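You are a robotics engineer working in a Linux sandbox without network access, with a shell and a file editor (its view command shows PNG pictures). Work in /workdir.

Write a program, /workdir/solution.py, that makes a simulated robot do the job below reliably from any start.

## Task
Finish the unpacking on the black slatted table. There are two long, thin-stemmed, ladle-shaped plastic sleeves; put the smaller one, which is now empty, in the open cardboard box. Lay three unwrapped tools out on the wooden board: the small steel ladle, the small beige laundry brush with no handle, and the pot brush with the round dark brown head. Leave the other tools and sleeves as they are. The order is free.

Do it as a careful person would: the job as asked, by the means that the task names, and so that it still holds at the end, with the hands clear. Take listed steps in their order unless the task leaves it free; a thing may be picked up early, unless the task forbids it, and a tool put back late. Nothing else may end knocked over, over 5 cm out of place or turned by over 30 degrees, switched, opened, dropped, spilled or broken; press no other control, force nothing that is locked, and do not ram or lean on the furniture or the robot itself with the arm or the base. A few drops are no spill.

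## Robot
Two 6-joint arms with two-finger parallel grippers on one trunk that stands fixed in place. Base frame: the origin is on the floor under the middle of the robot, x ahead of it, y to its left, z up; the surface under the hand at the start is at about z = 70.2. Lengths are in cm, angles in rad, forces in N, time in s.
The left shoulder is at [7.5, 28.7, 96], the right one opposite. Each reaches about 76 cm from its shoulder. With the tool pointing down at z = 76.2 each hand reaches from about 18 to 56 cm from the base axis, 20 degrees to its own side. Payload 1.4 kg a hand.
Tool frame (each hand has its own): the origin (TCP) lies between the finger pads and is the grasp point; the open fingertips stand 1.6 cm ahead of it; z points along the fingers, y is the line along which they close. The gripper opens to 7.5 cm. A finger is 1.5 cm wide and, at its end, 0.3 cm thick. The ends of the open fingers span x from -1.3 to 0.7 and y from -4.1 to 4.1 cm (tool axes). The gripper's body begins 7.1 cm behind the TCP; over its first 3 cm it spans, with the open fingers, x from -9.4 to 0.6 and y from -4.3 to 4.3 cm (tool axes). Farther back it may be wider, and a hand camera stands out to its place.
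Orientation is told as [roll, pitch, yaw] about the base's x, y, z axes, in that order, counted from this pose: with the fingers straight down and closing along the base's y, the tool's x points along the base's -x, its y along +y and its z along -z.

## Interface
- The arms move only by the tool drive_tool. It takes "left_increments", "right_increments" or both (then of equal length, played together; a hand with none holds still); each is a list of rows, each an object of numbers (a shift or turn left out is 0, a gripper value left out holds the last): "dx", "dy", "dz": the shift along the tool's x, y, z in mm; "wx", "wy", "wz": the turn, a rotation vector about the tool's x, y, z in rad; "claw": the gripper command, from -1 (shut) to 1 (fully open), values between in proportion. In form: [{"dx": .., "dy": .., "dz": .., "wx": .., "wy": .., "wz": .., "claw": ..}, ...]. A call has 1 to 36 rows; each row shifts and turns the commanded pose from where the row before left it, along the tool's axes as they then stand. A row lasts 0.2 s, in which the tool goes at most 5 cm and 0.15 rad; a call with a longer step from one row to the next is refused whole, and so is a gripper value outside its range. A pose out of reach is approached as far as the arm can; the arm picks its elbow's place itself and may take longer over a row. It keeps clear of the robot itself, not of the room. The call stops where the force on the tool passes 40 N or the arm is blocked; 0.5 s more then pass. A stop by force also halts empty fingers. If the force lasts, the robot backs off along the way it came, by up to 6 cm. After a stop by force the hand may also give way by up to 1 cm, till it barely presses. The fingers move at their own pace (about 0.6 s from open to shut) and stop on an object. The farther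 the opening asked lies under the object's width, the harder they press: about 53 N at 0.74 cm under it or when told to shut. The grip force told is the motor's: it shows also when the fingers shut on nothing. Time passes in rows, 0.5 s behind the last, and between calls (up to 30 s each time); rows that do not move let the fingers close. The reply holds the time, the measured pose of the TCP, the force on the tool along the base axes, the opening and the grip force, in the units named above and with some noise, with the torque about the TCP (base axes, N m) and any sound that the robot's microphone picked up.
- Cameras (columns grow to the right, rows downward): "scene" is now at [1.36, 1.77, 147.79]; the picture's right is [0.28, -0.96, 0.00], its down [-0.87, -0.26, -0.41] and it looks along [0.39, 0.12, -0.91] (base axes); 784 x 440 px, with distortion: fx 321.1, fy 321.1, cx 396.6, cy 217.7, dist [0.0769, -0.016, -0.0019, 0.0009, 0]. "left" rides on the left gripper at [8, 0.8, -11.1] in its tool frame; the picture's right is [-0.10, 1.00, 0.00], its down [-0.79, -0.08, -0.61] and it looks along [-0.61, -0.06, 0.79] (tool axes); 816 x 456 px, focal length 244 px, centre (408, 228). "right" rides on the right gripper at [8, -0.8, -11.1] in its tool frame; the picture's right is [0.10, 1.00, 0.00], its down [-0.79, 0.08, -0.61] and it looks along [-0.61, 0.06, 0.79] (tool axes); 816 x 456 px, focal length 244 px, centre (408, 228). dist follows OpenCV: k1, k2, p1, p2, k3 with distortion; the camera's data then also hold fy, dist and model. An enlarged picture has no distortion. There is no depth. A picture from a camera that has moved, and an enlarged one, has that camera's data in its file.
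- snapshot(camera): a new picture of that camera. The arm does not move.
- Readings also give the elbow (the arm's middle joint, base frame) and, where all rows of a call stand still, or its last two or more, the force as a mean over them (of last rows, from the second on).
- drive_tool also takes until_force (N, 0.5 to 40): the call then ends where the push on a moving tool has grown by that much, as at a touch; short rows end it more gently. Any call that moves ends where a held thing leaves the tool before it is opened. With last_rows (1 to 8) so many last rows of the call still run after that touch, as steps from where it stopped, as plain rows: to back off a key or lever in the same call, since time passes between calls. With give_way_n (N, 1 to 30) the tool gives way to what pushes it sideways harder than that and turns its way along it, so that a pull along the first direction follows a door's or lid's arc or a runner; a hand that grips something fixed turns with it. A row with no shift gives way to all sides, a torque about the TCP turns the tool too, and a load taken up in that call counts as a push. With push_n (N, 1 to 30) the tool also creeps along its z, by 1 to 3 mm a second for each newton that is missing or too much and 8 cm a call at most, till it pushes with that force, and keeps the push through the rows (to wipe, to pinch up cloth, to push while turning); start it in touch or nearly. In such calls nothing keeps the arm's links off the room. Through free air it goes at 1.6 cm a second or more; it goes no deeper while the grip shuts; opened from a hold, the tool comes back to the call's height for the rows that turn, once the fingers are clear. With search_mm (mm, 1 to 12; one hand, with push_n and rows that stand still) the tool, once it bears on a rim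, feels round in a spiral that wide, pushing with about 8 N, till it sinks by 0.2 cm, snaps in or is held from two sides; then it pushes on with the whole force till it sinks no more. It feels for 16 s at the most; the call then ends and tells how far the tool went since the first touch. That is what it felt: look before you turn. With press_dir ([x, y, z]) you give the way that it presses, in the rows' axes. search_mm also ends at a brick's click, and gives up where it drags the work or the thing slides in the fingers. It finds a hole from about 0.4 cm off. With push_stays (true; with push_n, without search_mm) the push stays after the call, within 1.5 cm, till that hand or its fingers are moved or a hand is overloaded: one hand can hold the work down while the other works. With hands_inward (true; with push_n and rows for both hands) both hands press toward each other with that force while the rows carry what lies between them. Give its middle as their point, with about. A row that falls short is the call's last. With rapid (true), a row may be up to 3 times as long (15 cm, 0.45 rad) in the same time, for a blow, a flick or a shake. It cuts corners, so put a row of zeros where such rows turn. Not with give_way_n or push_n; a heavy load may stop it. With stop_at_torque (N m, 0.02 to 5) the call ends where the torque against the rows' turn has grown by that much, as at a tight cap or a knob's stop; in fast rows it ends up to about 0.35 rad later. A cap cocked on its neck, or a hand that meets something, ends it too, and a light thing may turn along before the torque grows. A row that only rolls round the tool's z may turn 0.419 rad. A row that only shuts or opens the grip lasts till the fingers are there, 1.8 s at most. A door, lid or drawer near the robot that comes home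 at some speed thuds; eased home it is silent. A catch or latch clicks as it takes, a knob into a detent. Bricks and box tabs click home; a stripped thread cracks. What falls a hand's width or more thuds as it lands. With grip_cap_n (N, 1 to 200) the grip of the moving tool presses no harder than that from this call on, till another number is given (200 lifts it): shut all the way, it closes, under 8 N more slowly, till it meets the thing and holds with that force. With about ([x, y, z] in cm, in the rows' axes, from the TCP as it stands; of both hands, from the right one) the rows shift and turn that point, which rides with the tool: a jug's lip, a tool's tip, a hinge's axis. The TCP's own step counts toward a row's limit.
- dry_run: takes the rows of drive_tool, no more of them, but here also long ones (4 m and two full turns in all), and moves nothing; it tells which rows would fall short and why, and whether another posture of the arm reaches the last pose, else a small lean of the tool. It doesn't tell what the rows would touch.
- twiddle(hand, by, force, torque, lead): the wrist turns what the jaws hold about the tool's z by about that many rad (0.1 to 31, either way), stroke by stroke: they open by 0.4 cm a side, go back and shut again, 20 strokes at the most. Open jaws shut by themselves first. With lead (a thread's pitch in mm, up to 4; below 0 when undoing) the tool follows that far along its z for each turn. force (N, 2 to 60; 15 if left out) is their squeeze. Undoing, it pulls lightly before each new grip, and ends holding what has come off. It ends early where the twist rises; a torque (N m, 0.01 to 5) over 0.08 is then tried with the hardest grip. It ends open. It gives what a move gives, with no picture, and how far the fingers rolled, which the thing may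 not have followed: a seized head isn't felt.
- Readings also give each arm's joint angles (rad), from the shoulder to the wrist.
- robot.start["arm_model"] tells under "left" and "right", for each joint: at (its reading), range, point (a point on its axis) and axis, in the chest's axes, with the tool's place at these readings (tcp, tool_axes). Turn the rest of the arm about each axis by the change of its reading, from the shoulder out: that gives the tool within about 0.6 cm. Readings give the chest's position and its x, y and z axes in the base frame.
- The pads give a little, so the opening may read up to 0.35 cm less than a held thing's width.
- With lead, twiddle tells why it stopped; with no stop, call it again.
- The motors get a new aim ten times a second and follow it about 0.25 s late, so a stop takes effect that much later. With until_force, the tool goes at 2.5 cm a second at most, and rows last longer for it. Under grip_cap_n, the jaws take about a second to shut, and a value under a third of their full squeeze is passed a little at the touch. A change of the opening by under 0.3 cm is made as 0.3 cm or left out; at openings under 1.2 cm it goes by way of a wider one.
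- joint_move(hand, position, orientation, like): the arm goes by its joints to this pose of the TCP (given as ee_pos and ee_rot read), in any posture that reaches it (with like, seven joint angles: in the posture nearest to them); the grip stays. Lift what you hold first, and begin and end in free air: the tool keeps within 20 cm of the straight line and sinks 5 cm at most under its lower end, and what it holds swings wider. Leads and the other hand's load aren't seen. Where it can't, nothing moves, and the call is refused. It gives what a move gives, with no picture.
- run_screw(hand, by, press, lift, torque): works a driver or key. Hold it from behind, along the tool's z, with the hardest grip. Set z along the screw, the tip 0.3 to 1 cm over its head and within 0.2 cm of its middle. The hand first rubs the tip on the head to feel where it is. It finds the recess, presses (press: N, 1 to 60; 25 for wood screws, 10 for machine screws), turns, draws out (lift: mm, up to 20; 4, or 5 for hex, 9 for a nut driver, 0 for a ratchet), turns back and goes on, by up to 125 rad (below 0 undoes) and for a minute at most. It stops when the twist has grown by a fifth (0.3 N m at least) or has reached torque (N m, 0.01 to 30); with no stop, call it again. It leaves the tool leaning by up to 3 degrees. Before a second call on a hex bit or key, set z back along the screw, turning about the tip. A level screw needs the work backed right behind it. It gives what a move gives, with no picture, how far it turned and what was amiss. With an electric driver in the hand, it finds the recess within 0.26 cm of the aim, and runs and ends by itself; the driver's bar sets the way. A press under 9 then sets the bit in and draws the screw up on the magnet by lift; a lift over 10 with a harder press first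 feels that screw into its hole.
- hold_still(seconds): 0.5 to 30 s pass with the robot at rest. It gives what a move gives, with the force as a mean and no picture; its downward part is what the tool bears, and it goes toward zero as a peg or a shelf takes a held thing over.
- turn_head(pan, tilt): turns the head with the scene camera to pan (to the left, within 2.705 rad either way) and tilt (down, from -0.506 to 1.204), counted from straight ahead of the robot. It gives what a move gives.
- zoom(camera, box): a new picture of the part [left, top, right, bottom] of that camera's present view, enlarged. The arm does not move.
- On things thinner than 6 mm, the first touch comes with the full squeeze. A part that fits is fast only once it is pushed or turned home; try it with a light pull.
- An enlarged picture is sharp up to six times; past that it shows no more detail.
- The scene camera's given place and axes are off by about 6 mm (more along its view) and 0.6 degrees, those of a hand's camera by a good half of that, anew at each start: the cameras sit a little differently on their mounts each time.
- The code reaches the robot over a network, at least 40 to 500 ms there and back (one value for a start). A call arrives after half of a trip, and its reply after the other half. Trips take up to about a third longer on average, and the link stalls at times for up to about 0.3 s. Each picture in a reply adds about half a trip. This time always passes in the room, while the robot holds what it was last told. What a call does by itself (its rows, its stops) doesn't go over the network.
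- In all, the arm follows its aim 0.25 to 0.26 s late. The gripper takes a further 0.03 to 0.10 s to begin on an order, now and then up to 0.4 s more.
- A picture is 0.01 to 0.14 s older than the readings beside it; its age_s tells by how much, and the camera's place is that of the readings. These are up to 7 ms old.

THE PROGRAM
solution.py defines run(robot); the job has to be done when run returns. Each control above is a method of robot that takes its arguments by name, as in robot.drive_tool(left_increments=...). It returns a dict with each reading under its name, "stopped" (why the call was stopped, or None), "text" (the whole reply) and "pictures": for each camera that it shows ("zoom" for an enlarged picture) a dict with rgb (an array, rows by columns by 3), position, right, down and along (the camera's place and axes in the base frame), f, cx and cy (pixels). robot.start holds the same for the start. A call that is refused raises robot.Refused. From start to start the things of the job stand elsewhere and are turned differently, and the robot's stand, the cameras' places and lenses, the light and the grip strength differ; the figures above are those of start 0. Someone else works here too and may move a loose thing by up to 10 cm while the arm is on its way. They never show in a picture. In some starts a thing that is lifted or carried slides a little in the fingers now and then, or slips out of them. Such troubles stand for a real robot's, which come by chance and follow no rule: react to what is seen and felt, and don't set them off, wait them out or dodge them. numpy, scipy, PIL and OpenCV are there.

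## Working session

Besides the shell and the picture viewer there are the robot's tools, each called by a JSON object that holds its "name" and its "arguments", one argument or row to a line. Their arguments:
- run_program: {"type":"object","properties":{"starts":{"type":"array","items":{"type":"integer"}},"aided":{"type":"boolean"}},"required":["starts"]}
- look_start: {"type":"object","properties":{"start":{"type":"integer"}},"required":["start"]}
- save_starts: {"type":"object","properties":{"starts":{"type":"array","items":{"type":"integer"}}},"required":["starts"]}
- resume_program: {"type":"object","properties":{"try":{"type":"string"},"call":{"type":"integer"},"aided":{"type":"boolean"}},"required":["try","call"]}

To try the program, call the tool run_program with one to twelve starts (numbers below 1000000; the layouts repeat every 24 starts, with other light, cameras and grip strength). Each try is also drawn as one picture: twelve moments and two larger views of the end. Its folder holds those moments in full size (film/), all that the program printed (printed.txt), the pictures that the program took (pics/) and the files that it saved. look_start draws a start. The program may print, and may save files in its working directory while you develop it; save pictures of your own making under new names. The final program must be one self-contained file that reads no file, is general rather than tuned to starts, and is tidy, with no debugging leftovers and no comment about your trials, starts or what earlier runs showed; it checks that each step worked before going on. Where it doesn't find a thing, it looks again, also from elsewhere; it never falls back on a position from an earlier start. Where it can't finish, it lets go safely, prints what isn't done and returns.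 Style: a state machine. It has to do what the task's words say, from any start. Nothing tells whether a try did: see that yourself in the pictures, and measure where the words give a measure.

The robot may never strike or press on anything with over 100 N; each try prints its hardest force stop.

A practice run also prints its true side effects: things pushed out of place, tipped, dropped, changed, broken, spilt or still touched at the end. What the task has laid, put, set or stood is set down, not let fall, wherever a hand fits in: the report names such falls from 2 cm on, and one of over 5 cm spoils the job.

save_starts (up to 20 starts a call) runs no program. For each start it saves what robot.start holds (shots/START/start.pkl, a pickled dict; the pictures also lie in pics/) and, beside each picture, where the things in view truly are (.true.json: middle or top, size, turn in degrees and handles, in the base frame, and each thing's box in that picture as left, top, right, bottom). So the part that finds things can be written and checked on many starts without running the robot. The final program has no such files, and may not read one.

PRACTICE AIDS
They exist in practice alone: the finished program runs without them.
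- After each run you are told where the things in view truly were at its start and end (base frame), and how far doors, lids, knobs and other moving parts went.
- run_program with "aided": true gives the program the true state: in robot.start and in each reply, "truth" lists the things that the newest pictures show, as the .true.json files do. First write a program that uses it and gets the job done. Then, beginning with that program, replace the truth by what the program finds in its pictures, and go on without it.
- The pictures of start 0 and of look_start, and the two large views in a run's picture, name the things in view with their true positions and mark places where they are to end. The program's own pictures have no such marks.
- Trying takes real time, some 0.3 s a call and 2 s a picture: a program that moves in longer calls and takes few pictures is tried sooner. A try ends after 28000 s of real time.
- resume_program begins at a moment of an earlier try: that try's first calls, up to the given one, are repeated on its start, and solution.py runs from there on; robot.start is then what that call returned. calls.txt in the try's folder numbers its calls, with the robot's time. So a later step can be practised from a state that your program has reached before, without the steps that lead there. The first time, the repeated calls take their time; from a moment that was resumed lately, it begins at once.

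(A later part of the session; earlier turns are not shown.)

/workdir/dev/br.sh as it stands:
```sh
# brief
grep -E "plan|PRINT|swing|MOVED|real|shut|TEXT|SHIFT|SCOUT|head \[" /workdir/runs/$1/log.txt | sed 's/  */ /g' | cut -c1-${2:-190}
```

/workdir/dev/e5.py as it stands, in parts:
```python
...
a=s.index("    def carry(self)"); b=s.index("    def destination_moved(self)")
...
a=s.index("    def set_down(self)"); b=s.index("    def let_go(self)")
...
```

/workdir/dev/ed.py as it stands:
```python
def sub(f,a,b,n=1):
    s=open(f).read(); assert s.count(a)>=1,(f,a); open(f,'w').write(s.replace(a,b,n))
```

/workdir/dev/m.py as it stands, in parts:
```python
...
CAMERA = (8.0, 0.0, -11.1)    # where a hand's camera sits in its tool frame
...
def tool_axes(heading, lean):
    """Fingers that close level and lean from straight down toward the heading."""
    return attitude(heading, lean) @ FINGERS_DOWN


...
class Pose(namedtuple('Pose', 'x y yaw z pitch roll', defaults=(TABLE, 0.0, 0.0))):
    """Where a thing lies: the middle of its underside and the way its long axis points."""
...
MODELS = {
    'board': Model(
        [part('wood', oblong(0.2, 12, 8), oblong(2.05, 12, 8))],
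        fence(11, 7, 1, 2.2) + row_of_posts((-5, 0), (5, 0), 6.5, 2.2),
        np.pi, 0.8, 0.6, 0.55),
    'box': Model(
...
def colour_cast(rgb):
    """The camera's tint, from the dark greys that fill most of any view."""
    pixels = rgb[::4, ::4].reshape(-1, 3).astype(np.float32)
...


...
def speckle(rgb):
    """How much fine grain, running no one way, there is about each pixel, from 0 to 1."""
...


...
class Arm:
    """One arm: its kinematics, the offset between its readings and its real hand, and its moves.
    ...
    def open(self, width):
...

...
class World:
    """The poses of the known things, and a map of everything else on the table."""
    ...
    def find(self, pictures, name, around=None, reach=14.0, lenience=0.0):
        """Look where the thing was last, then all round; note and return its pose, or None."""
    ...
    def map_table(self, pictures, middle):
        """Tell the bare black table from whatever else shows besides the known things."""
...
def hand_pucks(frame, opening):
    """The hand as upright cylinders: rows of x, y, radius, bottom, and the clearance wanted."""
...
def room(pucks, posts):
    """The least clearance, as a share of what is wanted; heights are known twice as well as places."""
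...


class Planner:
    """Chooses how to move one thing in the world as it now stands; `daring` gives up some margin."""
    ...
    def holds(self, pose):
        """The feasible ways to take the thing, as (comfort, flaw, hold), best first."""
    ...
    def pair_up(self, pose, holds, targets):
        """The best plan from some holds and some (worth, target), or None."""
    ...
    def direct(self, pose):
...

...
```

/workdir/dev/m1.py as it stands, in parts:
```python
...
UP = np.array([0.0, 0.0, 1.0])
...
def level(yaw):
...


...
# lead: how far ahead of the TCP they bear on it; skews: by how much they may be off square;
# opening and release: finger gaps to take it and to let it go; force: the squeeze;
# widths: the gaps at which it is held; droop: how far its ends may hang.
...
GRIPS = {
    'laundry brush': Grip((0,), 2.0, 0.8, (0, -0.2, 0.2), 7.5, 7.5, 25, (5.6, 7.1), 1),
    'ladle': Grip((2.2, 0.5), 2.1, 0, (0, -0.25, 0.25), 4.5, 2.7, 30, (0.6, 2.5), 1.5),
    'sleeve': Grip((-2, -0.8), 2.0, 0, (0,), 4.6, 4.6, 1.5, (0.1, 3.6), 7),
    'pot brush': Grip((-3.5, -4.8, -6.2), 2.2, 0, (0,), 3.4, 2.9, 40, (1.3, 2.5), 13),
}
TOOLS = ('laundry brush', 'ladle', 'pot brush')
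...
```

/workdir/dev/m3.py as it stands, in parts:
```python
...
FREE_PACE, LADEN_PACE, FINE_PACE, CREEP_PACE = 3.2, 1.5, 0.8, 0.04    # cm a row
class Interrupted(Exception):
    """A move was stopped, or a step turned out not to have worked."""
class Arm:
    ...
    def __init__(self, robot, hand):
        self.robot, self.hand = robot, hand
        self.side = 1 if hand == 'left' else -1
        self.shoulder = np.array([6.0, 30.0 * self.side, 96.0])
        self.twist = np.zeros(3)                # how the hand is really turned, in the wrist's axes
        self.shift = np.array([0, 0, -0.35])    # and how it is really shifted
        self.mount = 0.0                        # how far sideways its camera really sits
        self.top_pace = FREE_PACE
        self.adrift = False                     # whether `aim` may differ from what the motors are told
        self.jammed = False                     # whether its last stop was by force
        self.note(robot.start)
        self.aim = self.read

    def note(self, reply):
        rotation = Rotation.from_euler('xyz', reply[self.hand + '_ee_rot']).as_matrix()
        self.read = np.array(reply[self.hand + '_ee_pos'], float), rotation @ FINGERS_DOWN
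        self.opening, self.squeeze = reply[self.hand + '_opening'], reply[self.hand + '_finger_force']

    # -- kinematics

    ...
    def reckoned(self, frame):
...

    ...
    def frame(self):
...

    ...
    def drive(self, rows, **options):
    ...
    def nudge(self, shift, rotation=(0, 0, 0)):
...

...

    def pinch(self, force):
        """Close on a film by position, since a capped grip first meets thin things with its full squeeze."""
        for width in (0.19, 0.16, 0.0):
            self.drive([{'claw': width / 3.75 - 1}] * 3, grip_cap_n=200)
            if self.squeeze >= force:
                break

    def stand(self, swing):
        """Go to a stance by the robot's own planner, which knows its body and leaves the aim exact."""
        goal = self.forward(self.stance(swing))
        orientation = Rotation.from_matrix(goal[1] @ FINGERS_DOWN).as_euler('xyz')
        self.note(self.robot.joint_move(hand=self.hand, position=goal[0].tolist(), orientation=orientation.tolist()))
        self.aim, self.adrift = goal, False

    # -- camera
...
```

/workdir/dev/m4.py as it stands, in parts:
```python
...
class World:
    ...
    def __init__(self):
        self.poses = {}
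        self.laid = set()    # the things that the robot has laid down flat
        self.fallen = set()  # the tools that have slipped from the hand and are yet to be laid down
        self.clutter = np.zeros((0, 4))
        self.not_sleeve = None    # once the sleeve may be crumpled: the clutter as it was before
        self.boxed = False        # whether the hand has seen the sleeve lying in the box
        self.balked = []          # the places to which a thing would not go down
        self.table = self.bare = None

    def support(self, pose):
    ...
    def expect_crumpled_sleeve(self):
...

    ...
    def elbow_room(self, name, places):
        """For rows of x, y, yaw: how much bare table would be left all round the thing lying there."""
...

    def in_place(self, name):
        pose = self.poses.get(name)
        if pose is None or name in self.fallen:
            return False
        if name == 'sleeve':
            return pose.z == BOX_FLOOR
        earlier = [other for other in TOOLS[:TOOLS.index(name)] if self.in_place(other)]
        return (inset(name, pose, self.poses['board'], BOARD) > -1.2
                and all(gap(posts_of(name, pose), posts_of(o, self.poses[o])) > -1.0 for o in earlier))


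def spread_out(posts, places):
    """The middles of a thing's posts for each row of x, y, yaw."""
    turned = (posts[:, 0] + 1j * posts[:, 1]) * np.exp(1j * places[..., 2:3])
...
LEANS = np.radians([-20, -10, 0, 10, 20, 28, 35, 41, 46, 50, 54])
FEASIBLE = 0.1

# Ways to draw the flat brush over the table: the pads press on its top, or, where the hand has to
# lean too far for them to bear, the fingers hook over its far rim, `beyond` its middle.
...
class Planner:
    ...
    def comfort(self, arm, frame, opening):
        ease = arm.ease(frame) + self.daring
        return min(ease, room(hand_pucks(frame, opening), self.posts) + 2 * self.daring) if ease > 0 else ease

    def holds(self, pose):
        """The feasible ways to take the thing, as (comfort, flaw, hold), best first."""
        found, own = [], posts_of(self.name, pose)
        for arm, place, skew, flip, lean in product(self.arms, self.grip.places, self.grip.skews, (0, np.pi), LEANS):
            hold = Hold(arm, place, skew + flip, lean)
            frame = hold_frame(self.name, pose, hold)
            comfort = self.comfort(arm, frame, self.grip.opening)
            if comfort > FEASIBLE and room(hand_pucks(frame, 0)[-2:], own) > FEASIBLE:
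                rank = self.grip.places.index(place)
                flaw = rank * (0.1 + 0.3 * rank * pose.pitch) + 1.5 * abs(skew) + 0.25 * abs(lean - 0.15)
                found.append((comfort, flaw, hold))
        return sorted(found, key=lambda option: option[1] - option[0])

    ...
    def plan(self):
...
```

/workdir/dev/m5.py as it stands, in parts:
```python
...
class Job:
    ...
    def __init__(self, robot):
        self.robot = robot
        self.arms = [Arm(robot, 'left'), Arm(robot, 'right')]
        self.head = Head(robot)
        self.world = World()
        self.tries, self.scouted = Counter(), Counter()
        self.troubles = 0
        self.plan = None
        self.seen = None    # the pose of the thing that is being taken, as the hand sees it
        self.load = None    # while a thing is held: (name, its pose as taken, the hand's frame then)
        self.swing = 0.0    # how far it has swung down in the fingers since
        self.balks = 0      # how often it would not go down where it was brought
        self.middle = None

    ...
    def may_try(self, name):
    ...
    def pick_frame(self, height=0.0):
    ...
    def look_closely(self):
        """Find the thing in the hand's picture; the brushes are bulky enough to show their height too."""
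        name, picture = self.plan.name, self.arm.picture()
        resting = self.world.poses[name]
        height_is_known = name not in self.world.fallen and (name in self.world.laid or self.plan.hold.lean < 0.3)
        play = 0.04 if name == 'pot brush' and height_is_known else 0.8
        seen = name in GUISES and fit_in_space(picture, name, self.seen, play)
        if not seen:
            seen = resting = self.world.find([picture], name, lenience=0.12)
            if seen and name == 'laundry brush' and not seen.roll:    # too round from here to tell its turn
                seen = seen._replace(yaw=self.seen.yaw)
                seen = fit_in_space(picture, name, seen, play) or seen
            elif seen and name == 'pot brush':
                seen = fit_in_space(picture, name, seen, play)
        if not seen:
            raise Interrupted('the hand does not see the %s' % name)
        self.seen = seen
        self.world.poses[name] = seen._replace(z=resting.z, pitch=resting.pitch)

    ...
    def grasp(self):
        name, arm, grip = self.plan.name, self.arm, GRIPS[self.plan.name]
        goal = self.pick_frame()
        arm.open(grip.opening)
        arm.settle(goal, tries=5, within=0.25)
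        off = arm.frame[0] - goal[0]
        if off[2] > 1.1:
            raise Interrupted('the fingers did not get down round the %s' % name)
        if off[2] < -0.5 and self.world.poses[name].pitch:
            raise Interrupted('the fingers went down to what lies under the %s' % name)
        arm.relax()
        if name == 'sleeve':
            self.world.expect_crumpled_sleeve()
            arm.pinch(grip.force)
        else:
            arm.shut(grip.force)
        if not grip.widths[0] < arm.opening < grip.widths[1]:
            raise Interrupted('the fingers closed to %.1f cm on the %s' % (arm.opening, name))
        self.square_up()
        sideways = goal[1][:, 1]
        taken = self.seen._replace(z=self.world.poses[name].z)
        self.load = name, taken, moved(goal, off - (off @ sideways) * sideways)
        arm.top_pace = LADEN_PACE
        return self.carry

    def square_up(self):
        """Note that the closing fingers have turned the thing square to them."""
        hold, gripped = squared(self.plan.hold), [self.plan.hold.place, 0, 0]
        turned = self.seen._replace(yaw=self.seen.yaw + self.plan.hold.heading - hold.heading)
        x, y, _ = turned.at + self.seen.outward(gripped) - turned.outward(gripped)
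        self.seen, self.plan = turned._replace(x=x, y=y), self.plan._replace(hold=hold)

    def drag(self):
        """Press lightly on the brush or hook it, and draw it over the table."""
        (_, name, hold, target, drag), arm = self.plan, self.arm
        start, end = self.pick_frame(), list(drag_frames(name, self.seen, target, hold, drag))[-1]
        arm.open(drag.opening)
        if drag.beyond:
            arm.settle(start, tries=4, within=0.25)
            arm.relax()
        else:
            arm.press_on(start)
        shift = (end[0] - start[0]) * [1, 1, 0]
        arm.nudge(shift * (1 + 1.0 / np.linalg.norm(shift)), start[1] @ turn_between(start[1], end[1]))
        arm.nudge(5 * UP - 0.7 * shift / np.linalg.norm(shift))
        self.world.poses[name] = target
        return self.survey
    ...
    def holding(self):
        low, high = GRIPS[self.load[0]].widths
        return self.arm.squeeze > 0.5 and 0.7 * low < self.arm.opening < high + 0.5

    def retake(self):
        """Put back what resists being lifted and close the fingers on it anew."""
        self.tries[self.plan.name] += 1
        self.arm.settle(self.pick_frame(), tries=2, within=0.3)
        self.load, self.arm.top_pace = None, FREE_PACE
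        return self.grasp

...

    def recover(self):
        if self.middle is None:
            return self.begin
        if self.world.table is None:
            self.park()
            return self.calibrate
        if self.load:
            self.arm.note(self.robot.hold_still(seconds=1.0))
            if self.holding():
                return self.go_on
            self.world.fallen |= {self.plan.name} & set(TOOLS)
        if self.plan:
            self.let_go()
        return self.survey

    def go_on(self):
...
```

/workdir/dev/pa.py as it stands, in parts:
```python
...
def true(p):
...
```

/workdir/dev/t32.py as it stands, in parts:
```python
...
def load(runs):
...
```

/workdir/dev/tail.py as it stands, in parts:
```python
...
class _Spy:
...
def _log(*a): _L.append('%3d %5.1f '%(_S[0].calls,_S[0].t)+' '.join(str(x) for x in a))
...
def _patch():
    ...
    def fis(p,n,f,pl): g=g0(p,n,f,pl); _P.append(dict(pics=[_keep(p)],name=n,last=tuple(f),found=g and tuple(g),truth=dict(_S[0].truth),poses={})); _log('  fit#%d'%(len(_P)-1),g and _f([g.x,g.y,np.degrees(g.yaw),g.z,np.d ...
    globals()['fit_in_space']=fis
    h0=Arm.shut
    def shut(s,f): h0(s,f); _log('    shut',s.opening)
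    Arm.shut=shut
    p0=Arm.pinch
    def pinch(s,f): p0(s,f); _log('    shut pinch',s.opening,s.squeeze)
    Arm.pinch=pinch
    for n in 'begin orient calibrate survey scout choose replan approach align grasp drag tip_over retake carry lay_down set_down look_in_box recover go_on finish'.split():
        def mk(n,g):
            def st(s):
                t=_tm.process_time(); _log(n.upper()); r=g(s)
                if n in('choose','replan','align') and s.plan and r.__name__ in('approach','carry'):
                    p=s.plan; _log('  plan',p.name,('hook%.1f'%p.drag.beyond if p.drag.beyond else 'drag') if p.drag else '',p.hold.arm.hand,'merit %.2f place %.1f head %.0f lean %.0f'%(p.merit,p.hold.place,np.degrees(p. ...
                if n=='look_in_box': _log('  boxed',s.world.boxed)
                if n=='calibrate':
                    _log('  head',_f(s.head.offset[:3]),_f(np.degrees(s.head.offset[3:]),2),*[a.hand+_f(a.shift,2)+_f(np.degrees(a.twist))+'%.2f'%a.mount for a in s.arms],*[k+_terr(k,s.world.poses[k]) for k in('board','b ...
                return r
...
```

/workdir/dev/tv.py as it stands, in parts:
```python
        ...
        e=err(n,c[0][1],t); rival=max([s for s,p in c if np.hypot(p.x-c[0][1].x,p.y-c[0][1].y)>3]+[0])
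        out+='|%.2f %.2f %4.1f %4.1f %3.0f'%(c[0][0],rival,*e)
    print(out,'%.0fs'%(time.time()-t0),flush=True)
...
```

{"name": "run_program", "arguments": {
  "starts": [0],
  "aided": true
}}

```text
start 0: the program ran to its end; ended at 9 s after 55 calls; force stops 0; side effects: none; picture: runs/065_start0/film.png
truly, at the start (base frame, cm): sauce ladle sleeve middle [59.9, -3.5, 70.9]; dispatch carton middle [34.7, 16.8, 76.7], turned -90.0 degrees; sauce ladle middle [28.4, -12.7, 70.6], turned -1.0 degrees; wooden board middle [40.0, -28.0, 71.3], turned 0.0 degrees; laundry brush middle [61.0, -27.5, 71.4], turned -155.0 degrees; coir pot brush middle [77.7, 27.1, 74.6], turned 16.0 degrees; paper cup middle [55.5, -40.0, 75.8], turned -90.0 degrees
truly, at the end (base frame, cm): sauce ladle sleeve middle [59.9, -3.5, 70.9]; dispatch carton middle [34.7, 16.8, 76.7], turned -90.0 degrees; sauce ladle middle [28.4, -12.7, 70.6], turned -1.0 degrees; wooden board middle [40.0, -28.0, 71.3], turned 0.0 degrees; laundry brush middle [61.0, -27.5, 71.4], turned -155.0 degrees; coir pot brush middle [77.7, 27.1, 74.6], turned 16.0 degrees; paper cup middle [55.5, -40.0, 75.8], turned -90.0 degrees; oil dish middle [68.5, -41.5, 72.5], turned -90.0 degrees
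right hand would fall short: row 19, 20, 21, 22, 23, 24, 25, 26, 27, 28, 29, 30, 31, 32, 33, 34, 35 (row 19: the arm would meet the robot's body; short by 0.7 cm and 0.0 rad; no clear posture reaches the last pose from here)
```

```bash
cd /workdir/dev; python3 - <<'E'
import json,re,numpy as np
from m import *
for y,hd,ln,z,t in json.load(open('../runs/065_start0/dry.json')):
    m=re.search(r'\(row (\d+): (.*?); short by ([\d.]+)',t)
    if not m: print(y,hd,ln,z,t[:50]); continue
    k=int(m[1]); x=36-0.6*(k-1)+float(m[3])*0.5; ax=tool_axes(hd,ln); p=np.array([x,y,z]); c=p+ax@CAMERA
    pk=hand_pucks((p,ax),7.5)
    print(y,hd,ln,z,'row',k,m[2][-12:],m[3],'x %.1f cam'%x,c.round(1),'room %.2f'%room(pk,World.ROBOT))
E
```

```text
-8 -0.6 0 72.5 row 19 robot's body 0.7 x 25.6 cam [18.9 -3.5 83.6] room 0.39
-8 -0.6 0 76 row 28 robot's body 0.7 x 20.2 cam [13.5 -3.5 87.1] room -0.94
-8 -0.6 0 81 row 28 robot's body 0.6 x 20.1 cam [13.5 -3.5 92.1] room 0.27
-8 -0.6 0.3 72.5 row 15 robot's body 0.8 x 28.0 cam [19.  -1.8 80.7] room 0.40
-8 -0.6 0.3 76 row 15 robot's body 0.9 x 28.1 cam [19.  -1.8 84.2] room 0.41
-8 -0.6 0.3 81 row 26 robot's body 0.4 x 21.2 cam [12.2 -1.8 89.2] room 0.14
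-8 -0.6 0.6 72.5 row 17 robot's body 0.9 x 26.8 cam [16.2 -0.7 77.1] room -0.52
-8 -0.6 0.6 76 row 12 robot's body 0.7 x 29.8 cam [19.1 -0.7 80.6] room 0.44
-8 -0.6 0.6 81 row 12 robot's body 0.6 x 29.7 cam [19.1 -0.7 85.6] room 0.43
-8 0 0 72.5 row 18 robot's body 0.9 x 26.2 cam [18.2 -8.  83.6] room 0.15
-8 0 0 76 row 33 robot's body 0.3 x 16.9 cam [ 9.  -8.  87.1] room -1.13
-8 0 0 81 row 33 robot's body 0.3 x 16.9 cam [ 9.  -8.  92.1] room 0.13
-8 0 0.3 72.5 row 12 robot's body 0.4 x 29.6 cam [18.7 -8.  80.7] room 0.30
-8 0 0.3 76 row 12 robot's body 0.4 x 29.6 cam [18.7 -8.  84.2] room 0.30
-8 0 0.3 81 row 31 robot's body 0.5 x 18.2 cam [ 7.3 -8.  89.2] room -0.05
-8 0 0.6 72.5 row 13 robot's body 0.3 x 28.9 cam [16.1 -8.  77.1] room -0.56
-8 0 0.6 76 row 9 robot's body 0.7 x 31.6 cam [18.7 -8.  80.6] room 0.30
-8 0 0.6 81 row 9 robot's body 0.7 x 31.6 cam [18.7 -8.  85.6] room 0.30
-8 0.6 0 72.5 row 21 robot's body 0.9 x 24.4 cam [ 17.8 -12.5  83.6] room 0.02
-8 0.6 0 76 row 28 robot's body 0.8 x 20.2 cam [ 13.6 -12.5  87.1] room -1.04
-8 0.6 0 81 row 28 robot's body 0.6 x 20.1 cam [ 13.5 -12.5  92.1] room 0.29
-8 0.6 0.3 72.5 row 16 robot's body 0.4 x 27.2 cam [ 18.2 -14.2  80.7] room 0.14
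-8 0.6 0.3 76 row 16 robot's body 0.4 x 27.2 cam [ 18.2 -14.2  84.2] room 0.14
-8 0.6 0.3 81 row 26 robot's body 0.5 x 21.2 cam [ 12.2 -14.2  89.2] room 0.16
-8 0.6 0.6 72.5 row 18 robot's body 0.7 x 26.2 cam [ 15.5 -15.3  77.1] room -0.71
-8 0.6 0.6 76 row 14 robot's body 0.9 x 28.6 cam [ 18.  -15.3  80.6] room 0.09
-8 0.6 0.6 81 row 14 robot's body 0.8 x 28.6 cam [ 18.  -15.3  85.6] room 0.07
-8 1.3 0 72.5 row 26 robot's body 0.4 x 21.2 cam [ 19.1 -15.7  83.6] room -0.38
-8 1.3 0 76 row 24 robot's body 0.5 x 22.5 cam [ 20.3 -15.7  87.1] room 0.23
-8 1.3 0 81 row 25 robot's body 0.8 x 22.0 cam [ 19.9 -15.7  92.1] room 0.01
-8 1.3 0.3 72.5 row 25 robot's body 0.9 x 22.1 cam [ 19.1 -18.5  80.7] room -0.19
-8 1.3 0.3 76 row 24 robot's body 0.9 x 22.7 cam [ 19.7 -18.5  84.2] room 0.11
-8 1.3 0.3 81 row 24 robot's body 0.6 x 22.5 cam [ 19.6 -18.5  89.2] room 0.03
-8 1.3 0.6 72.5 row 24 robot's body 0.7 x 22.6 cam [ 19.1 -20.4  77.1] room -0.17
-8 1.3 0.6 76 row 23 robot's body 0.7 x 23.2 cam [ 19.7 -20.4  80.6] room 0.13
-8 1.3 0.6 81 row 23 robot's body 0.7 x 23.2 cam [ 19.7 -20.4  85.6] room 0.13
-20 -1.0 0.3 76 row 20 robot's body 0.6 x 24.9 cam [ 19.  -10.8  84.2] room 0.41
-20 -0.3 0.3 76 row 13 robot's body 0.8 x 29.2 cam [ 18.8 -16.8  84.2] room 0.33
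-32 -1.0 0.3 76 row 20 robot's body 0.6 x 24.9 cam [ 19.  -22.8  84.2] room 0.40
-32 -0.3 0.3 76 row 13 robot's body 0.8 x 29.2 cam [ 18.8 -28.8  84.2] room 0.33
-40 -1.0 0.3 76 row 20 robot's body 0.6 x 24.9 cam [ 19.  -30.8  84.2] room 0.41
-40 -0.3 0.3 76 row 13 robot's body 0.8 x 29.2 cam [ 18.8 -36.8  84.2] room 0.33
-46 -1.0 0.3 76 row 20 robot's body 0.6 x 24.9 cam [ 19.  -36.8  84.2] room 0.41
-46 -0.3 0.3 76 row 13 robot's body 0.5 x 29.1 cam [ 18.6 -42.8  84.2] room 0.41
-8 2.0 0 73 row 19 robot's body 0.8 x 25.6 cam [ 28.9 -15.3  84.1] room 0.56
-8 2.0 -0.3 73 row 22 robot's body 0.4 x 23.6 cam [ 25.4 -12.   86. ] room -0.63
-8 2.6 0 73 row 16 robot's body 0.5 x 27.2 cam [ 34.1 -12.1  84.1] room 0.46
-8 2.6 -0.3 73 row 16 robot's body 0.5 x 27.2 cam [ 31.  -10.2  86. ] room -1.34
-8 0 0.5 66 row 20 robot's body 0.6 x 24.9 cam [12.6 -8.  71.9] room -10.09
-8 0 0.5 69 row 22 robot's body 0.8 x 23.8 cam [11.5 -8.  74.9] room -4.09
-8 0 0.5 84 row 32 robot's body 0.8 x 17.8 cam [ 5.5 -8.  89.9] room 0.19
-8 0 0.5 87 row 34 robot's body 0.5 x 16.4 cam [ 4.1 -8.  92.9] room 0.31
-8 0 0.5 90 every row is in reach
```

```bash
cd /workdir/dev; cat > e21.py <<'E'
from ed import sub
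# ---- arm
sub('m3.py',"""        self.jammed = False                     # whether its last stop was by force
""","""        self.jammed = False                     # whether its last stop was by force
        self.cramped = False                    # whether its last move was hindered by the robot's body
""")
sub('m3.py',"""        self.opening, self.squeeze = reply[self.hand + '_opening'], reply[self.hand + '_finger_force']
""","""        self.opening, self.squeeze = reply[self.hand + '_opening'], reply[self.hand + '_finger_force']
        self.cramped = "robot's body" in reply['text']
""")
sub('m3.py','''    def pinch(self, force):
        """Close on a film by position, since a capped grip first meets thin things with its full squeeze."""
        for width in (0.19, 0.16, 0.0):
            self.drive([{'claw': width / 3.75 - 1}] * 3, grip_cap_n=200)
            if self.squeeze >= force:
                break
''','''    def pinch(self, width):
        """Close on a film by position, since a capped grip first meets thin things with its full squeeze."""
        self.drive([{'claw': width / 3.75 - 1}] * 3, grip_cap_n=200)
''')
sub('m3.py','''        self.note(self.robot.joint_move(hand=self.hand, position=goal[0].tolist(), orientation=orientation.tolist()))
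        self.aim, self.adrift = goal, False
''','''        reply = self.robot.joint_move(hand=self.hand, position=goal[0].tolist(), orientation=orientation.tolist())
        self.note(reply)
        self.aim, self.adrift = self.read if reply['stopped'] else goal, False
        if reply['stopped']:
            raise Interrupted(reply['stopped'])
''')
# ---- world, planner
sub('m4.py',"""        self.balked = []          # the places to which a thing would not go down
""","""        self.balked = []          # the places to which a thing would not go down
        self.flops = Counter()    # how often each (name, hold) has failed to take the thing
""")
sub('m4.py','''    def in_place(self, name):
''','''    def lies_free(self, name):
        return self.elbow_room(name, np.array([self.poses[name][:3]]))[0] > 0

    def in_place(self, name):
''')
sub('m4.py','''        ease = arm.ease(frame) + self.daring
        return min(ease, room(hand_pucks(frame, opening), self.posts) + 2 * self.daring) if ease > 0 else ease
''','''        """The least of the arm's ease, the hand's room, and what it has over the robot's own keep-out margin."""
        ease = arm.ease(frame) + self.daring
        if ease <= 0:
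            return ease
        from_body = (room(hand_pucks(arm.reckoned(frame), opening), World.ROBOT) - KEEP_OUT) / (1 - KEEP_OUT)
        return min(ease, from_body, room(hand_pucks(frame, opening), self.posts) + 2 * self.daring)
''')
sub('m4.py',"FEASIBLE = 0.1\n","FEASIBLE = 0.1\nKEEP_OUT = 0.5    # the share of the wanted clearance that the robot itself keeps from its body\n")
sub('m4.py','''                found.append((comfort, flaw, hold))
''','''                found.append((comfort, flaw + 0.3 * self.world.flops[self.name, hold], hold))
''')
sub('m1.py',"4.6, 4.6, 1.5, (0.1, 3.6), 7)","4.6, 4.6, None, (0.1, 3.6), 7)")
sub('m1.py',"force: the squeeze;","force: the squeeze (None: a mere pinch);")
# ---- job
sub('m5.py',"""        self.tries, self.scouted = Counter(), Counter()
""","""        self.tries, self.scouted = Counter(), Counter()
        self.misses = Counter()    # how often the fingers have closed above each thing
        self.pinch = 0.19          # the finger gap that just holds the sleeve
""")
sub('m5.py','''        height_is_known = name not in self.world.fallen and (name in self.world.laid or self.plan.hold.lean < 0.3)
''','''        may_be_raised = name in self.world.fallen and not self.misses[name] and not self.world.lies_free(name)
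        height_is_known = not may_be_raised and (name in self.world.laid or self.plan.hold.lean < 0.3)
''')
sub('m5.py','''        goal = self.pick_frame()
        arm.open(grip.opening)
''','''        propped = self.world.poses[name].pitch
        goal = self.pick_frame(0.0 if propped else -0.4 * min(self.misses[name], 2))
        arm.open(grip.opening)
''')
sub('m5.py',"if off[2] < -0.5 and self.world.poses[name].pitch:","if off[2] < -0.5 and propped:")
sub('m5.py','''        if name == 'sleeve':
            self.world.expect_crumpled_sleeve()
            arm.pinch(grip.force)
        else:
            arm.shut(grip.force)
        if not grip.widths[0] < arm.opening < grip.widths[1]:
            raise Interrupted('the fingers closed to %.1f cm on the %s' % (arm.opening, name))
        self.square_up()
''','''        self.close_fingers()
        self.square_up()
''')
sub('m5.py','''        arm.top_pace = LADEN_PACE
        return self.carry

''','''        arm.top_pace = LADEN_PACE
        return self.try_lift if name == 'sleeve' else self.carry

    def close_fingers(self):
        name, arm, grip = self.plan.name, self.arm, GRIPS[self.plan.name]
        if grip.force:
            arm.shut(grip.force)
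        else:
            self.world.expect_crumpled_sleeve()
            arm.pinch(self.pinch)
        empty = arm.opening < grip.widths[0] or arm.squeeze < 0.45
        self.misses[name] += empty
        if empty and not grip.force:
            self.pinch = max(0.16, self.pinch - 0.015)
        if empty or arm.opening > grip.widths[1]:
            raise Interrupted('the fingers closed to %.1f cm on the %s' % (arm.opening, name))

    def try_lift(self):
        """Lift a little, to feel that the sleeve comes along freely."""
        self.arm.nudge(5 * UP)
        held_back = self.arm.frame[0][2] - self.load[2][0][2] < 2.0
        return self.retake if held_back and self.may_try('sleeve') else self.carry

''')
sub('m5.py',"return self.arm.squeeze > 0.5 and","return self.arm.squeeze > 0.25 and")
sub('m5.py','''        """Put back what resists being lifted and close the fingers on it anew."""
        self.tries[self.plan.name] += 1
''','''        """Put back what resists being lifted and close the fingers on it anew, the sleeve more lightly."""
        self.tries[self.plan.name] += 1
        if self.plan.name == 'sleeve':
            self.pinch += 0.02
''')
sub('m5.py','''    def recover(self):
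        if self.middle is None:
''','''    def recover(self):
        for arm in self.arms:
            if arm.cramped:
                arm.nudge(1.5 * level(0))
        if self.middle is None:
''')
sub('m5.py','''            self.world.fallen |= {self.plan.name} & set(TOOLS)
        if self.plan:
''','''            self.world.fallen |= {self.plan.name} & set(TOOLS)
        elif self.plan:
            self.world.flops[self.plan.name, self.plan.hold] += 1
        if self.plan:
''')
sub('tail.py',"orient calibrate survey scout choose replan approach align grasp drag","orient calibrate survey scout choose replan approach align grasp try_lift drag")
sub('tail.py',"if n=='look_in_box'","if n=='try_lift': _log('  shut rise %.1f squeeze %.1f'%(s.arm.frame[0][2]-s.load[2][0][2],s.arm.squeeze))\n                if n=='look_in_box'")
E
python3 e21.py && sh mk.sh && cat tpall.sh; sed -n 1,40p tp.py; python3 - <<'E'
import pickle,glob,numpy as np
s=pickle.load(open(sorted(glob.glob('/workdir/shots/*/start.pkl'))[0],'rb')); print('text' in s)
v=[]
for f in glob.glob('/workdir/runs/058*/calls.pkl'):
    for n,k,kw,r,aim in pickle.load(open(f,'rb')):
        for h in('left','right'):
            if h+'_increments' not in kw and kw.get('hand')!=h: v.append(r[h+'_finger_force'])
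print(np.unique(v,return_counts=True))
E
```

```text
export OMP_NUM_THREADS=1; rm -f /tmp/lay*.npy
python tp.py $1 > o1.txt 2>&1 & python tp.py $2 > o2.txt 2>&1; wait; cat o1.txt o2.txt
python -c "
import glob,numpy as np,util
util.sheet([np.load(f) for f in sorted(glob.glob('/tmp/lay*.npy'))],'a',4)"
import sys,time,pickle,numpy as np
from util import load,surveys
import m,tv
from m import *
def world_of(run):
    L=load(run); T=L[-1]['truth']; pics=[L[0]['pic']]+[e['pic'] for e in L if e['tag']=='tile']; cast=colour_cast(L[0]['pic']['rgb'])
    for p in pics: p['cast']=cast; p['clear']=np.full(p['rgb'].shape[:2],255,np.uint8); p['position']=np.array(p['position'])
    w=World()
    for n in tv.N: w.poses[n]=Pose(*tv.true(T,n))
    b=w.poses['board']; w.poses['cup']=Pose(b.x+15.5,b.y-12,0)
    return w,pics
class R: start=pickle.load(open('../shots/0/start.pkl','rb'))
def txt(p): return 'NONE' if not p else '%s%s %.2f x%.1f l%.0f>(%.0f,%.0f,%.0f)'%('D' if p.drag else '',p.hold.arm.hand[0],p.merit,p.hold.place,np.degrees(p.hold.lean),p.target.x,p.target.y,np.degrees(wrap(p.target.yaw)))
if __name__=='__main__':
  for run in surveys():
    k=run.split('start')[1]
    if k=='1' or len(sys.argv)>1 and k not in sys.argv[1:]: continue
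    w,pics=world_of(run); arms=[Arm(R,'left'),Arm(R,'right')]; t=time.time(); out=k.ljust(3)
    true=dict(w.poses); hands={}
    for n in w.poses: w.poses[n]=refine(pics,n,w.poses[n])[1]
    e=np.mean([w.poses[n].at-true[n].at for n in('sleeve','laundry brush','pot brush')],0)
    w.map_table(pics,Pose(52,-5,0)); w.poses=true; w.clutter[:,:2]-=e[:2]; w.table.low=w.table.low-e[:2]
    for n in Job.ORDER:
        for i in range(3):
            p=Planner(w,arms,n).plan(); out+=txt(p)+' '
            if not p: break
            fr=ride(hold_frame(n,w.poses[n],p.hold),w.poses[n],p.target); hands[n]=hand_pucks(fr,GRIPS[n].release)
            w.poses[n]=p.target
            if w.in_place(n): break
        out+='| '
    b=w.poses['board']; im=np.full((220,300,3),40,np.uint8); px=lambda q:tuple(np.round(b.inward([q[0],q[1],0])[:2]*[10,-10]+[150,110]).astype(int).tolist())
    cv2.rectangle(im,(30,30),(270,190),(150,110,70),-1)
    for n,c in zip(TOOLS,((230,230,200),(160,160,255),(90,40,20))):
        for q in posts_of(n,w.poses[n]): cv2.circle(im,px(q),int(q[2]*10),c,-1)
        for q in hands.get(n,np.zeros((0,5)))[:4]: cv2.circle(im,px(q),int(q[2]*10),(255,0,0),1)
    cv2.putText(im,k,(2,16),0,.6,(255,255,255)); np.save('/tmp/lay%02d.npy'%int(k),im)
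    print(out,'%.0fs'%(time.time()-t),flush=True)
True
(array([0. , 0.1, 0.2, 0.3]), array([280, 346,  31,   1]))
```

```bash
cd /workdir/dev; cat > t35.py <<'E'
import pickle,re,glob,numpy as np,m
from m import *
class R: start=pickle.load(open('../shots/0/start.pkl','rb'))
arms=[Arm(R,'left'),Arm(R,'right')]
import json
seen=set()
for f in sorted(glob.glob('../shots/*/pics/*scene.true.json'))+sorted(glob.glob('../runs/05[038]*/finds.pkl')):
    if f.endswith('json'):
        T=json.load(open(f)); T=T if isinstance(T,list) else T.get('things',T); T={t['name']:t for t in T}
    else: T=pickle.load(open(f,'rb'))[0][8]['truth']
    if not all(k in T for k in('sauce ladle','wooden board','dispatch carton')): continue
    P=lambda n:Pose(*T[n]['centre'][:2],np.radians(T[n].get('yaw',0)))
    l=P('sauce ladle')
    if (round(l.x),round(l.y)) in seen or l.x>29.5: continue
    seen.add((round(l.x),round(l.y)))
    w=World(); w.poses={'board':P('wooden board'),'box':P('dispatch carton'),'ladle':l}
    out=''
    for ko in(0.0,0.5):
        m.KEEP_OUT=ko; p=Planner(w,arms,'ladle').direct(l)
        out+=' | NONE' if not p else ' | %s %.2f x%.1f h%.0f l%.0f'%(p.hold.arm.hand[0],p.merit,p.hold.place,np.degrees(p.hold.heading),np.degrees(p.hold.lean))
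    print(f.split('/')[2][-8:],'%.1f %.1f %.0f'%(l.x,l.y,np.degrees(l.yaw)),out)
E
python3 t35.py
```

```text
0 28.4 -12.7 -1  | r 0.99 x2.2 h0 l10 | r 0.99 x2.2 h0 l10
10 27.4 -7.2 -23  | r 0.96 x2.2 h0 l0 | r 0.96 x2.2 h0 l0
100 29.0 -10.5 -16  | r 0.99 x2.2 h0 l10 | r 0.99 x2.2 h0 l10
102 23.8 -9.9 20  | r 0.50 x2.2 h-14 l-20 | r 0.50 x2.2 h-14 l-20
103 24.1 -12.3 -3  | r 0.88 x2.2 h0 l-20 | r 0.88 x2.2 h0 l-20
104 28.7 -12.9 -22  | r 0.99 x2.2 h0 l10 | r 0.99 x2.2 h0 l10
107 28.8 -11.6 -13  | r 0.99 x2.2 h0 l10 | r 0.99 x2.2 h0 l10
109 23.3 -9.3 9  | r 0.88 x2.2 h0 l-20 | r 0.88 x2.2 h0 l-20
110 28.1 -4.6 149  | r 0.92 x2.2 h180 l-10 | r 0.92 x2.2 h180 l-10
111 23.5 -14.1 -26  | r 0.88 x2.2 h0 l-20 | r 0.88 x2.2 h0 l-20
116 29.3 -7.7 -8  | r 0.99 x2.2 h0 l10 | r 0.99 x2.2 h0 l10
117 23.8 -15.8 -20  | r 0.88 x2.2 h0 l-20 | r 0.88 x2.2 h0 l-20
119 28.5 -7.7 -179  | r 0.88 x2.2 h180 l-20 | r 0.88 x2.2 h180 l-20
2 29.5 -14.2 180  | r 0.92 x2.2 h180 l-10 | r 0.92 x2.2 h180 l-10
```

```bash
cd /workdir/dev; sh br.sh 058_start86 150 | head -8; ls ../runs/057_start86/pics/*.png | xargs -n1 basename | tr '\n' ' ' | cut -c1-900; echo; cat ends.py | head -30
```

```text
 18 35.7 head [-0.0 0.2 0.8] [-0.27 0.15 0.39] left[-0.24 0.02 -0.19][1.5 6.0 -1.3]0.10 right[0.28 -0.05 -0.35][0.3 0.2 -1.5]-0.26 boarderr [0.2 -0.2 
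 23 35.7 plan laundry brush drag right merit 0.90 place 0.0 head -97 lean 28 -> [58.0 -23.0 105.3 70.2] cpu 0.8
 49 99.5 plan laundry brush right merit 0.92 place 0.0 head 180 lean 28 -> [34.0 -23.2 165.7 72.4] cpu 0.3
 63 121.5 shut 6.26
 81 149.1 plan ladle right merit 0.56 place 0.5 head 180 lean 0 -> [35.7 -18.1 -173.8 72.4] cpu 0.7
 92 171.2 shut 1.55
106 194.1 plan sleeve left merit 0.32 place -2.0 head 0 lean 20 -> [35.1 16.5 -17.2 70.8] cpu 0.1
123 225.1 shut pinch 0.18 55.6
000_left.png 000_right.png 000_scene.png 007_scene.png 012_left.png 017_right.png 020_scene.png 021_zoom.png 022_zoom.png 023_scene.png 024_zoom.png 025_zoom.png 026_zoom.png 027_zoom.png 033_right.png 037_right.png 055_scene.png 056_zoom.png 057_zoom.png 058_zoom.png 059_zoom.png 064_right.png 067_right.png 080_scene.png 088_scene.png 093_scene.png 094_zoom.png 095_zoom.png 096_zoom.png 097_zoom.png 102_right.png 106_right.png 116_scene.png 117_zoom.png 118_zoom.png 119_zoom.png 120_zoom.png 125_right.png 127_right.png 137_scene.png 138_zoom.png 139_zoom.png 140_zoom.png 141_zoom.png 146_right.png 148_right.png 156_scene.png 157_zoom.png 158_zoom.png 159_zoom.png 160_zoom.png 164_right.png 168_right.png 177_scene.png 178_zoom.png 179_zoom.png 180_zoom.png 181_zoom.png 185_right.png 190_right.png 198_scene.png 199_zoom.png 200_zoom.png 201_zoom.png 202_zoom.png 206_right.png 208_right.pn

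# end state of each start of a run, from the last survey's zooms: ends.py runprefix
import sys,glob,json,cv2,numpy as np
from util import sheet
from m import *
ims=[]
for d in sorted(sum((glob.glob('/workdir/runs/%s*'%a) for a in sys.argv[1:]),[]),key=lambda d:(d.split('/')[-1][:3],int(d.split('start')[1]))):
    fs=sorted(glob.glob(d+'/pics/*_zoom.png'))[-4:]; ps=[]
    for f in [sorted(glob.glob(d+'/pics/*_scene.png'))[-1]]+fs:
        p={k:np.array(v) if isinstance(v,list) else v for k,v in json.load(open(f[:-3]+'json')).items()}
        p['rgb']=cv2.imread(f)[:,:,::-1].copy(); p['clear']=np.full(p['rgb'].shape[:2],255,np.uint8); p['cast']=np.ones(3,np.float32); p['grain']=speckle(p['rgb']); ps.append(p)
    far=abs(np.arctan2(*ps[0]['along'][1::-1]))>.5
    v=Map(ps,np.array([5,-100]) if far else np.array([18,-52]),np.array([100,0]) if far else np.array([88,48]),TABLE+2,.2)
    im=np.uint8(255*(np.clip(v.rgb,0,255)/255)**.7); im=cv2.resize(np.ascontiguousarray(im.transpose(1,0,2)[::-1,::-1]),(500,350),interpolation=cv2.INTER_AREA)
    cv2.putText(im,d.split('start')[1],(4,24),0,.8,(255,255,0),2); ims.append(im)
sheet(ims,'a',3)
```

```bash
cd /workdir/dev; cat > t36.py <<'E'
import sys,glob,json,pickle,cv2,numpy as np,m
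from m import *
d,first=sys.argv[1],int(sys.argv[2]); name=sys.argv[3]
ps=[]
for k in range(first,first+5):
    f=glob.glob('/workdir/runs/%s/pics/%03d_*.png'%(d,k))[0]
    p={k:np.array(v) if isinstance(v,list) else v for k,v in json.load(open(f[:-3]+'json')).items()}
    p['rgb']=cv2.imread(f)[:,:,::-1].copy(); p['clear']=np.full(p['rgb'].shape[:2],255,np.uint8); p['grain']=speckle(p['rgb']); p['sway']=.005
    p['cast']=ps[0]['cast'] if ps else colour_cast(p['rgb']); ps.append(p)
class R: start=pickle.load(open('../shots/0/start.pkl','rb'))
arms=[Arm(R,'left'),Arm(R,'right')]
w=World(); mid=Pose(52,-3,0)
for n in MODELS: print(n,np.round(w.find(ps,n,mid,55) or 0,2))
w.map_table(ps,mid)
pl=Planner(w,arms,name); pose=w.poses[name]
for c,f,h in pl.holds(pose)[:8]:
    p=pl.pair_up(pose,[(c,f,h)],pl.targets)
    print('%.2f %.2f'%(c,f),h.arm.hand,np.round(h[1:],2),p and round(p.merit,2))
im=np.uint8(255*(np.clip(w.table.rgb,0,255)/255)**.7); im=cv2.resize(im,None,fx=4,fy=4)
for x,y,*_ in w.clutter: cv2.circle(im,tuple(np.round((np.array([x,y])-w.table.low)/.1).astype(int).tolist()),2,(255,0,0),-1)
cv2.imwrite('/workdir/pics/a.png',np.ascontiguousarray(im.transpose(1,0,2)[::-1,::-1,::-1][250:1020,100:1100]))
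E
python3 t36.py 057_start86 93 ladle
```

```text
board [ 35.85 -23.42   0.    70.2    0.     0.  ]
box [ 3.44e+01  1.88e+01 -3.00e-02  7.02e+01  0.00e+00  0.00e+00]
cup [ 51.35 -35.55   0.    70.2    0.     0.  ]
sleeve [5.615e+01 1.100e+00 5.000e-02 7.020e+01 0.000e+00 0.000e+00]
ladle [29.11 -5.11  2.61 70.2   0.    0.  ]
laundry brush [ 35.59 -23.91   2.97  72.4    0.     0.  ]
pot brush [74.9  31.84  0.26 73.1   0.3   0.  ]
1.00 0.01 right [2.2  0.   0.17] None
1.00 0.08 left [ 2.2   3.14 -0.17] None
1.00 0.08 right [ 2.2   3.14 -0.17] 0.24
0.96 0.05 right [2.2  0.   0.35] None
1.00 0.11 right [0.5  0.   0.17] None
1.00 0.12 right [ 2.2   3.14 -0.35] 0.01
1.00 0.14 left [0.5  3.14 0.  ] None
1.00 0.14 right [0.5  3.14 0.  ] 0.4
```

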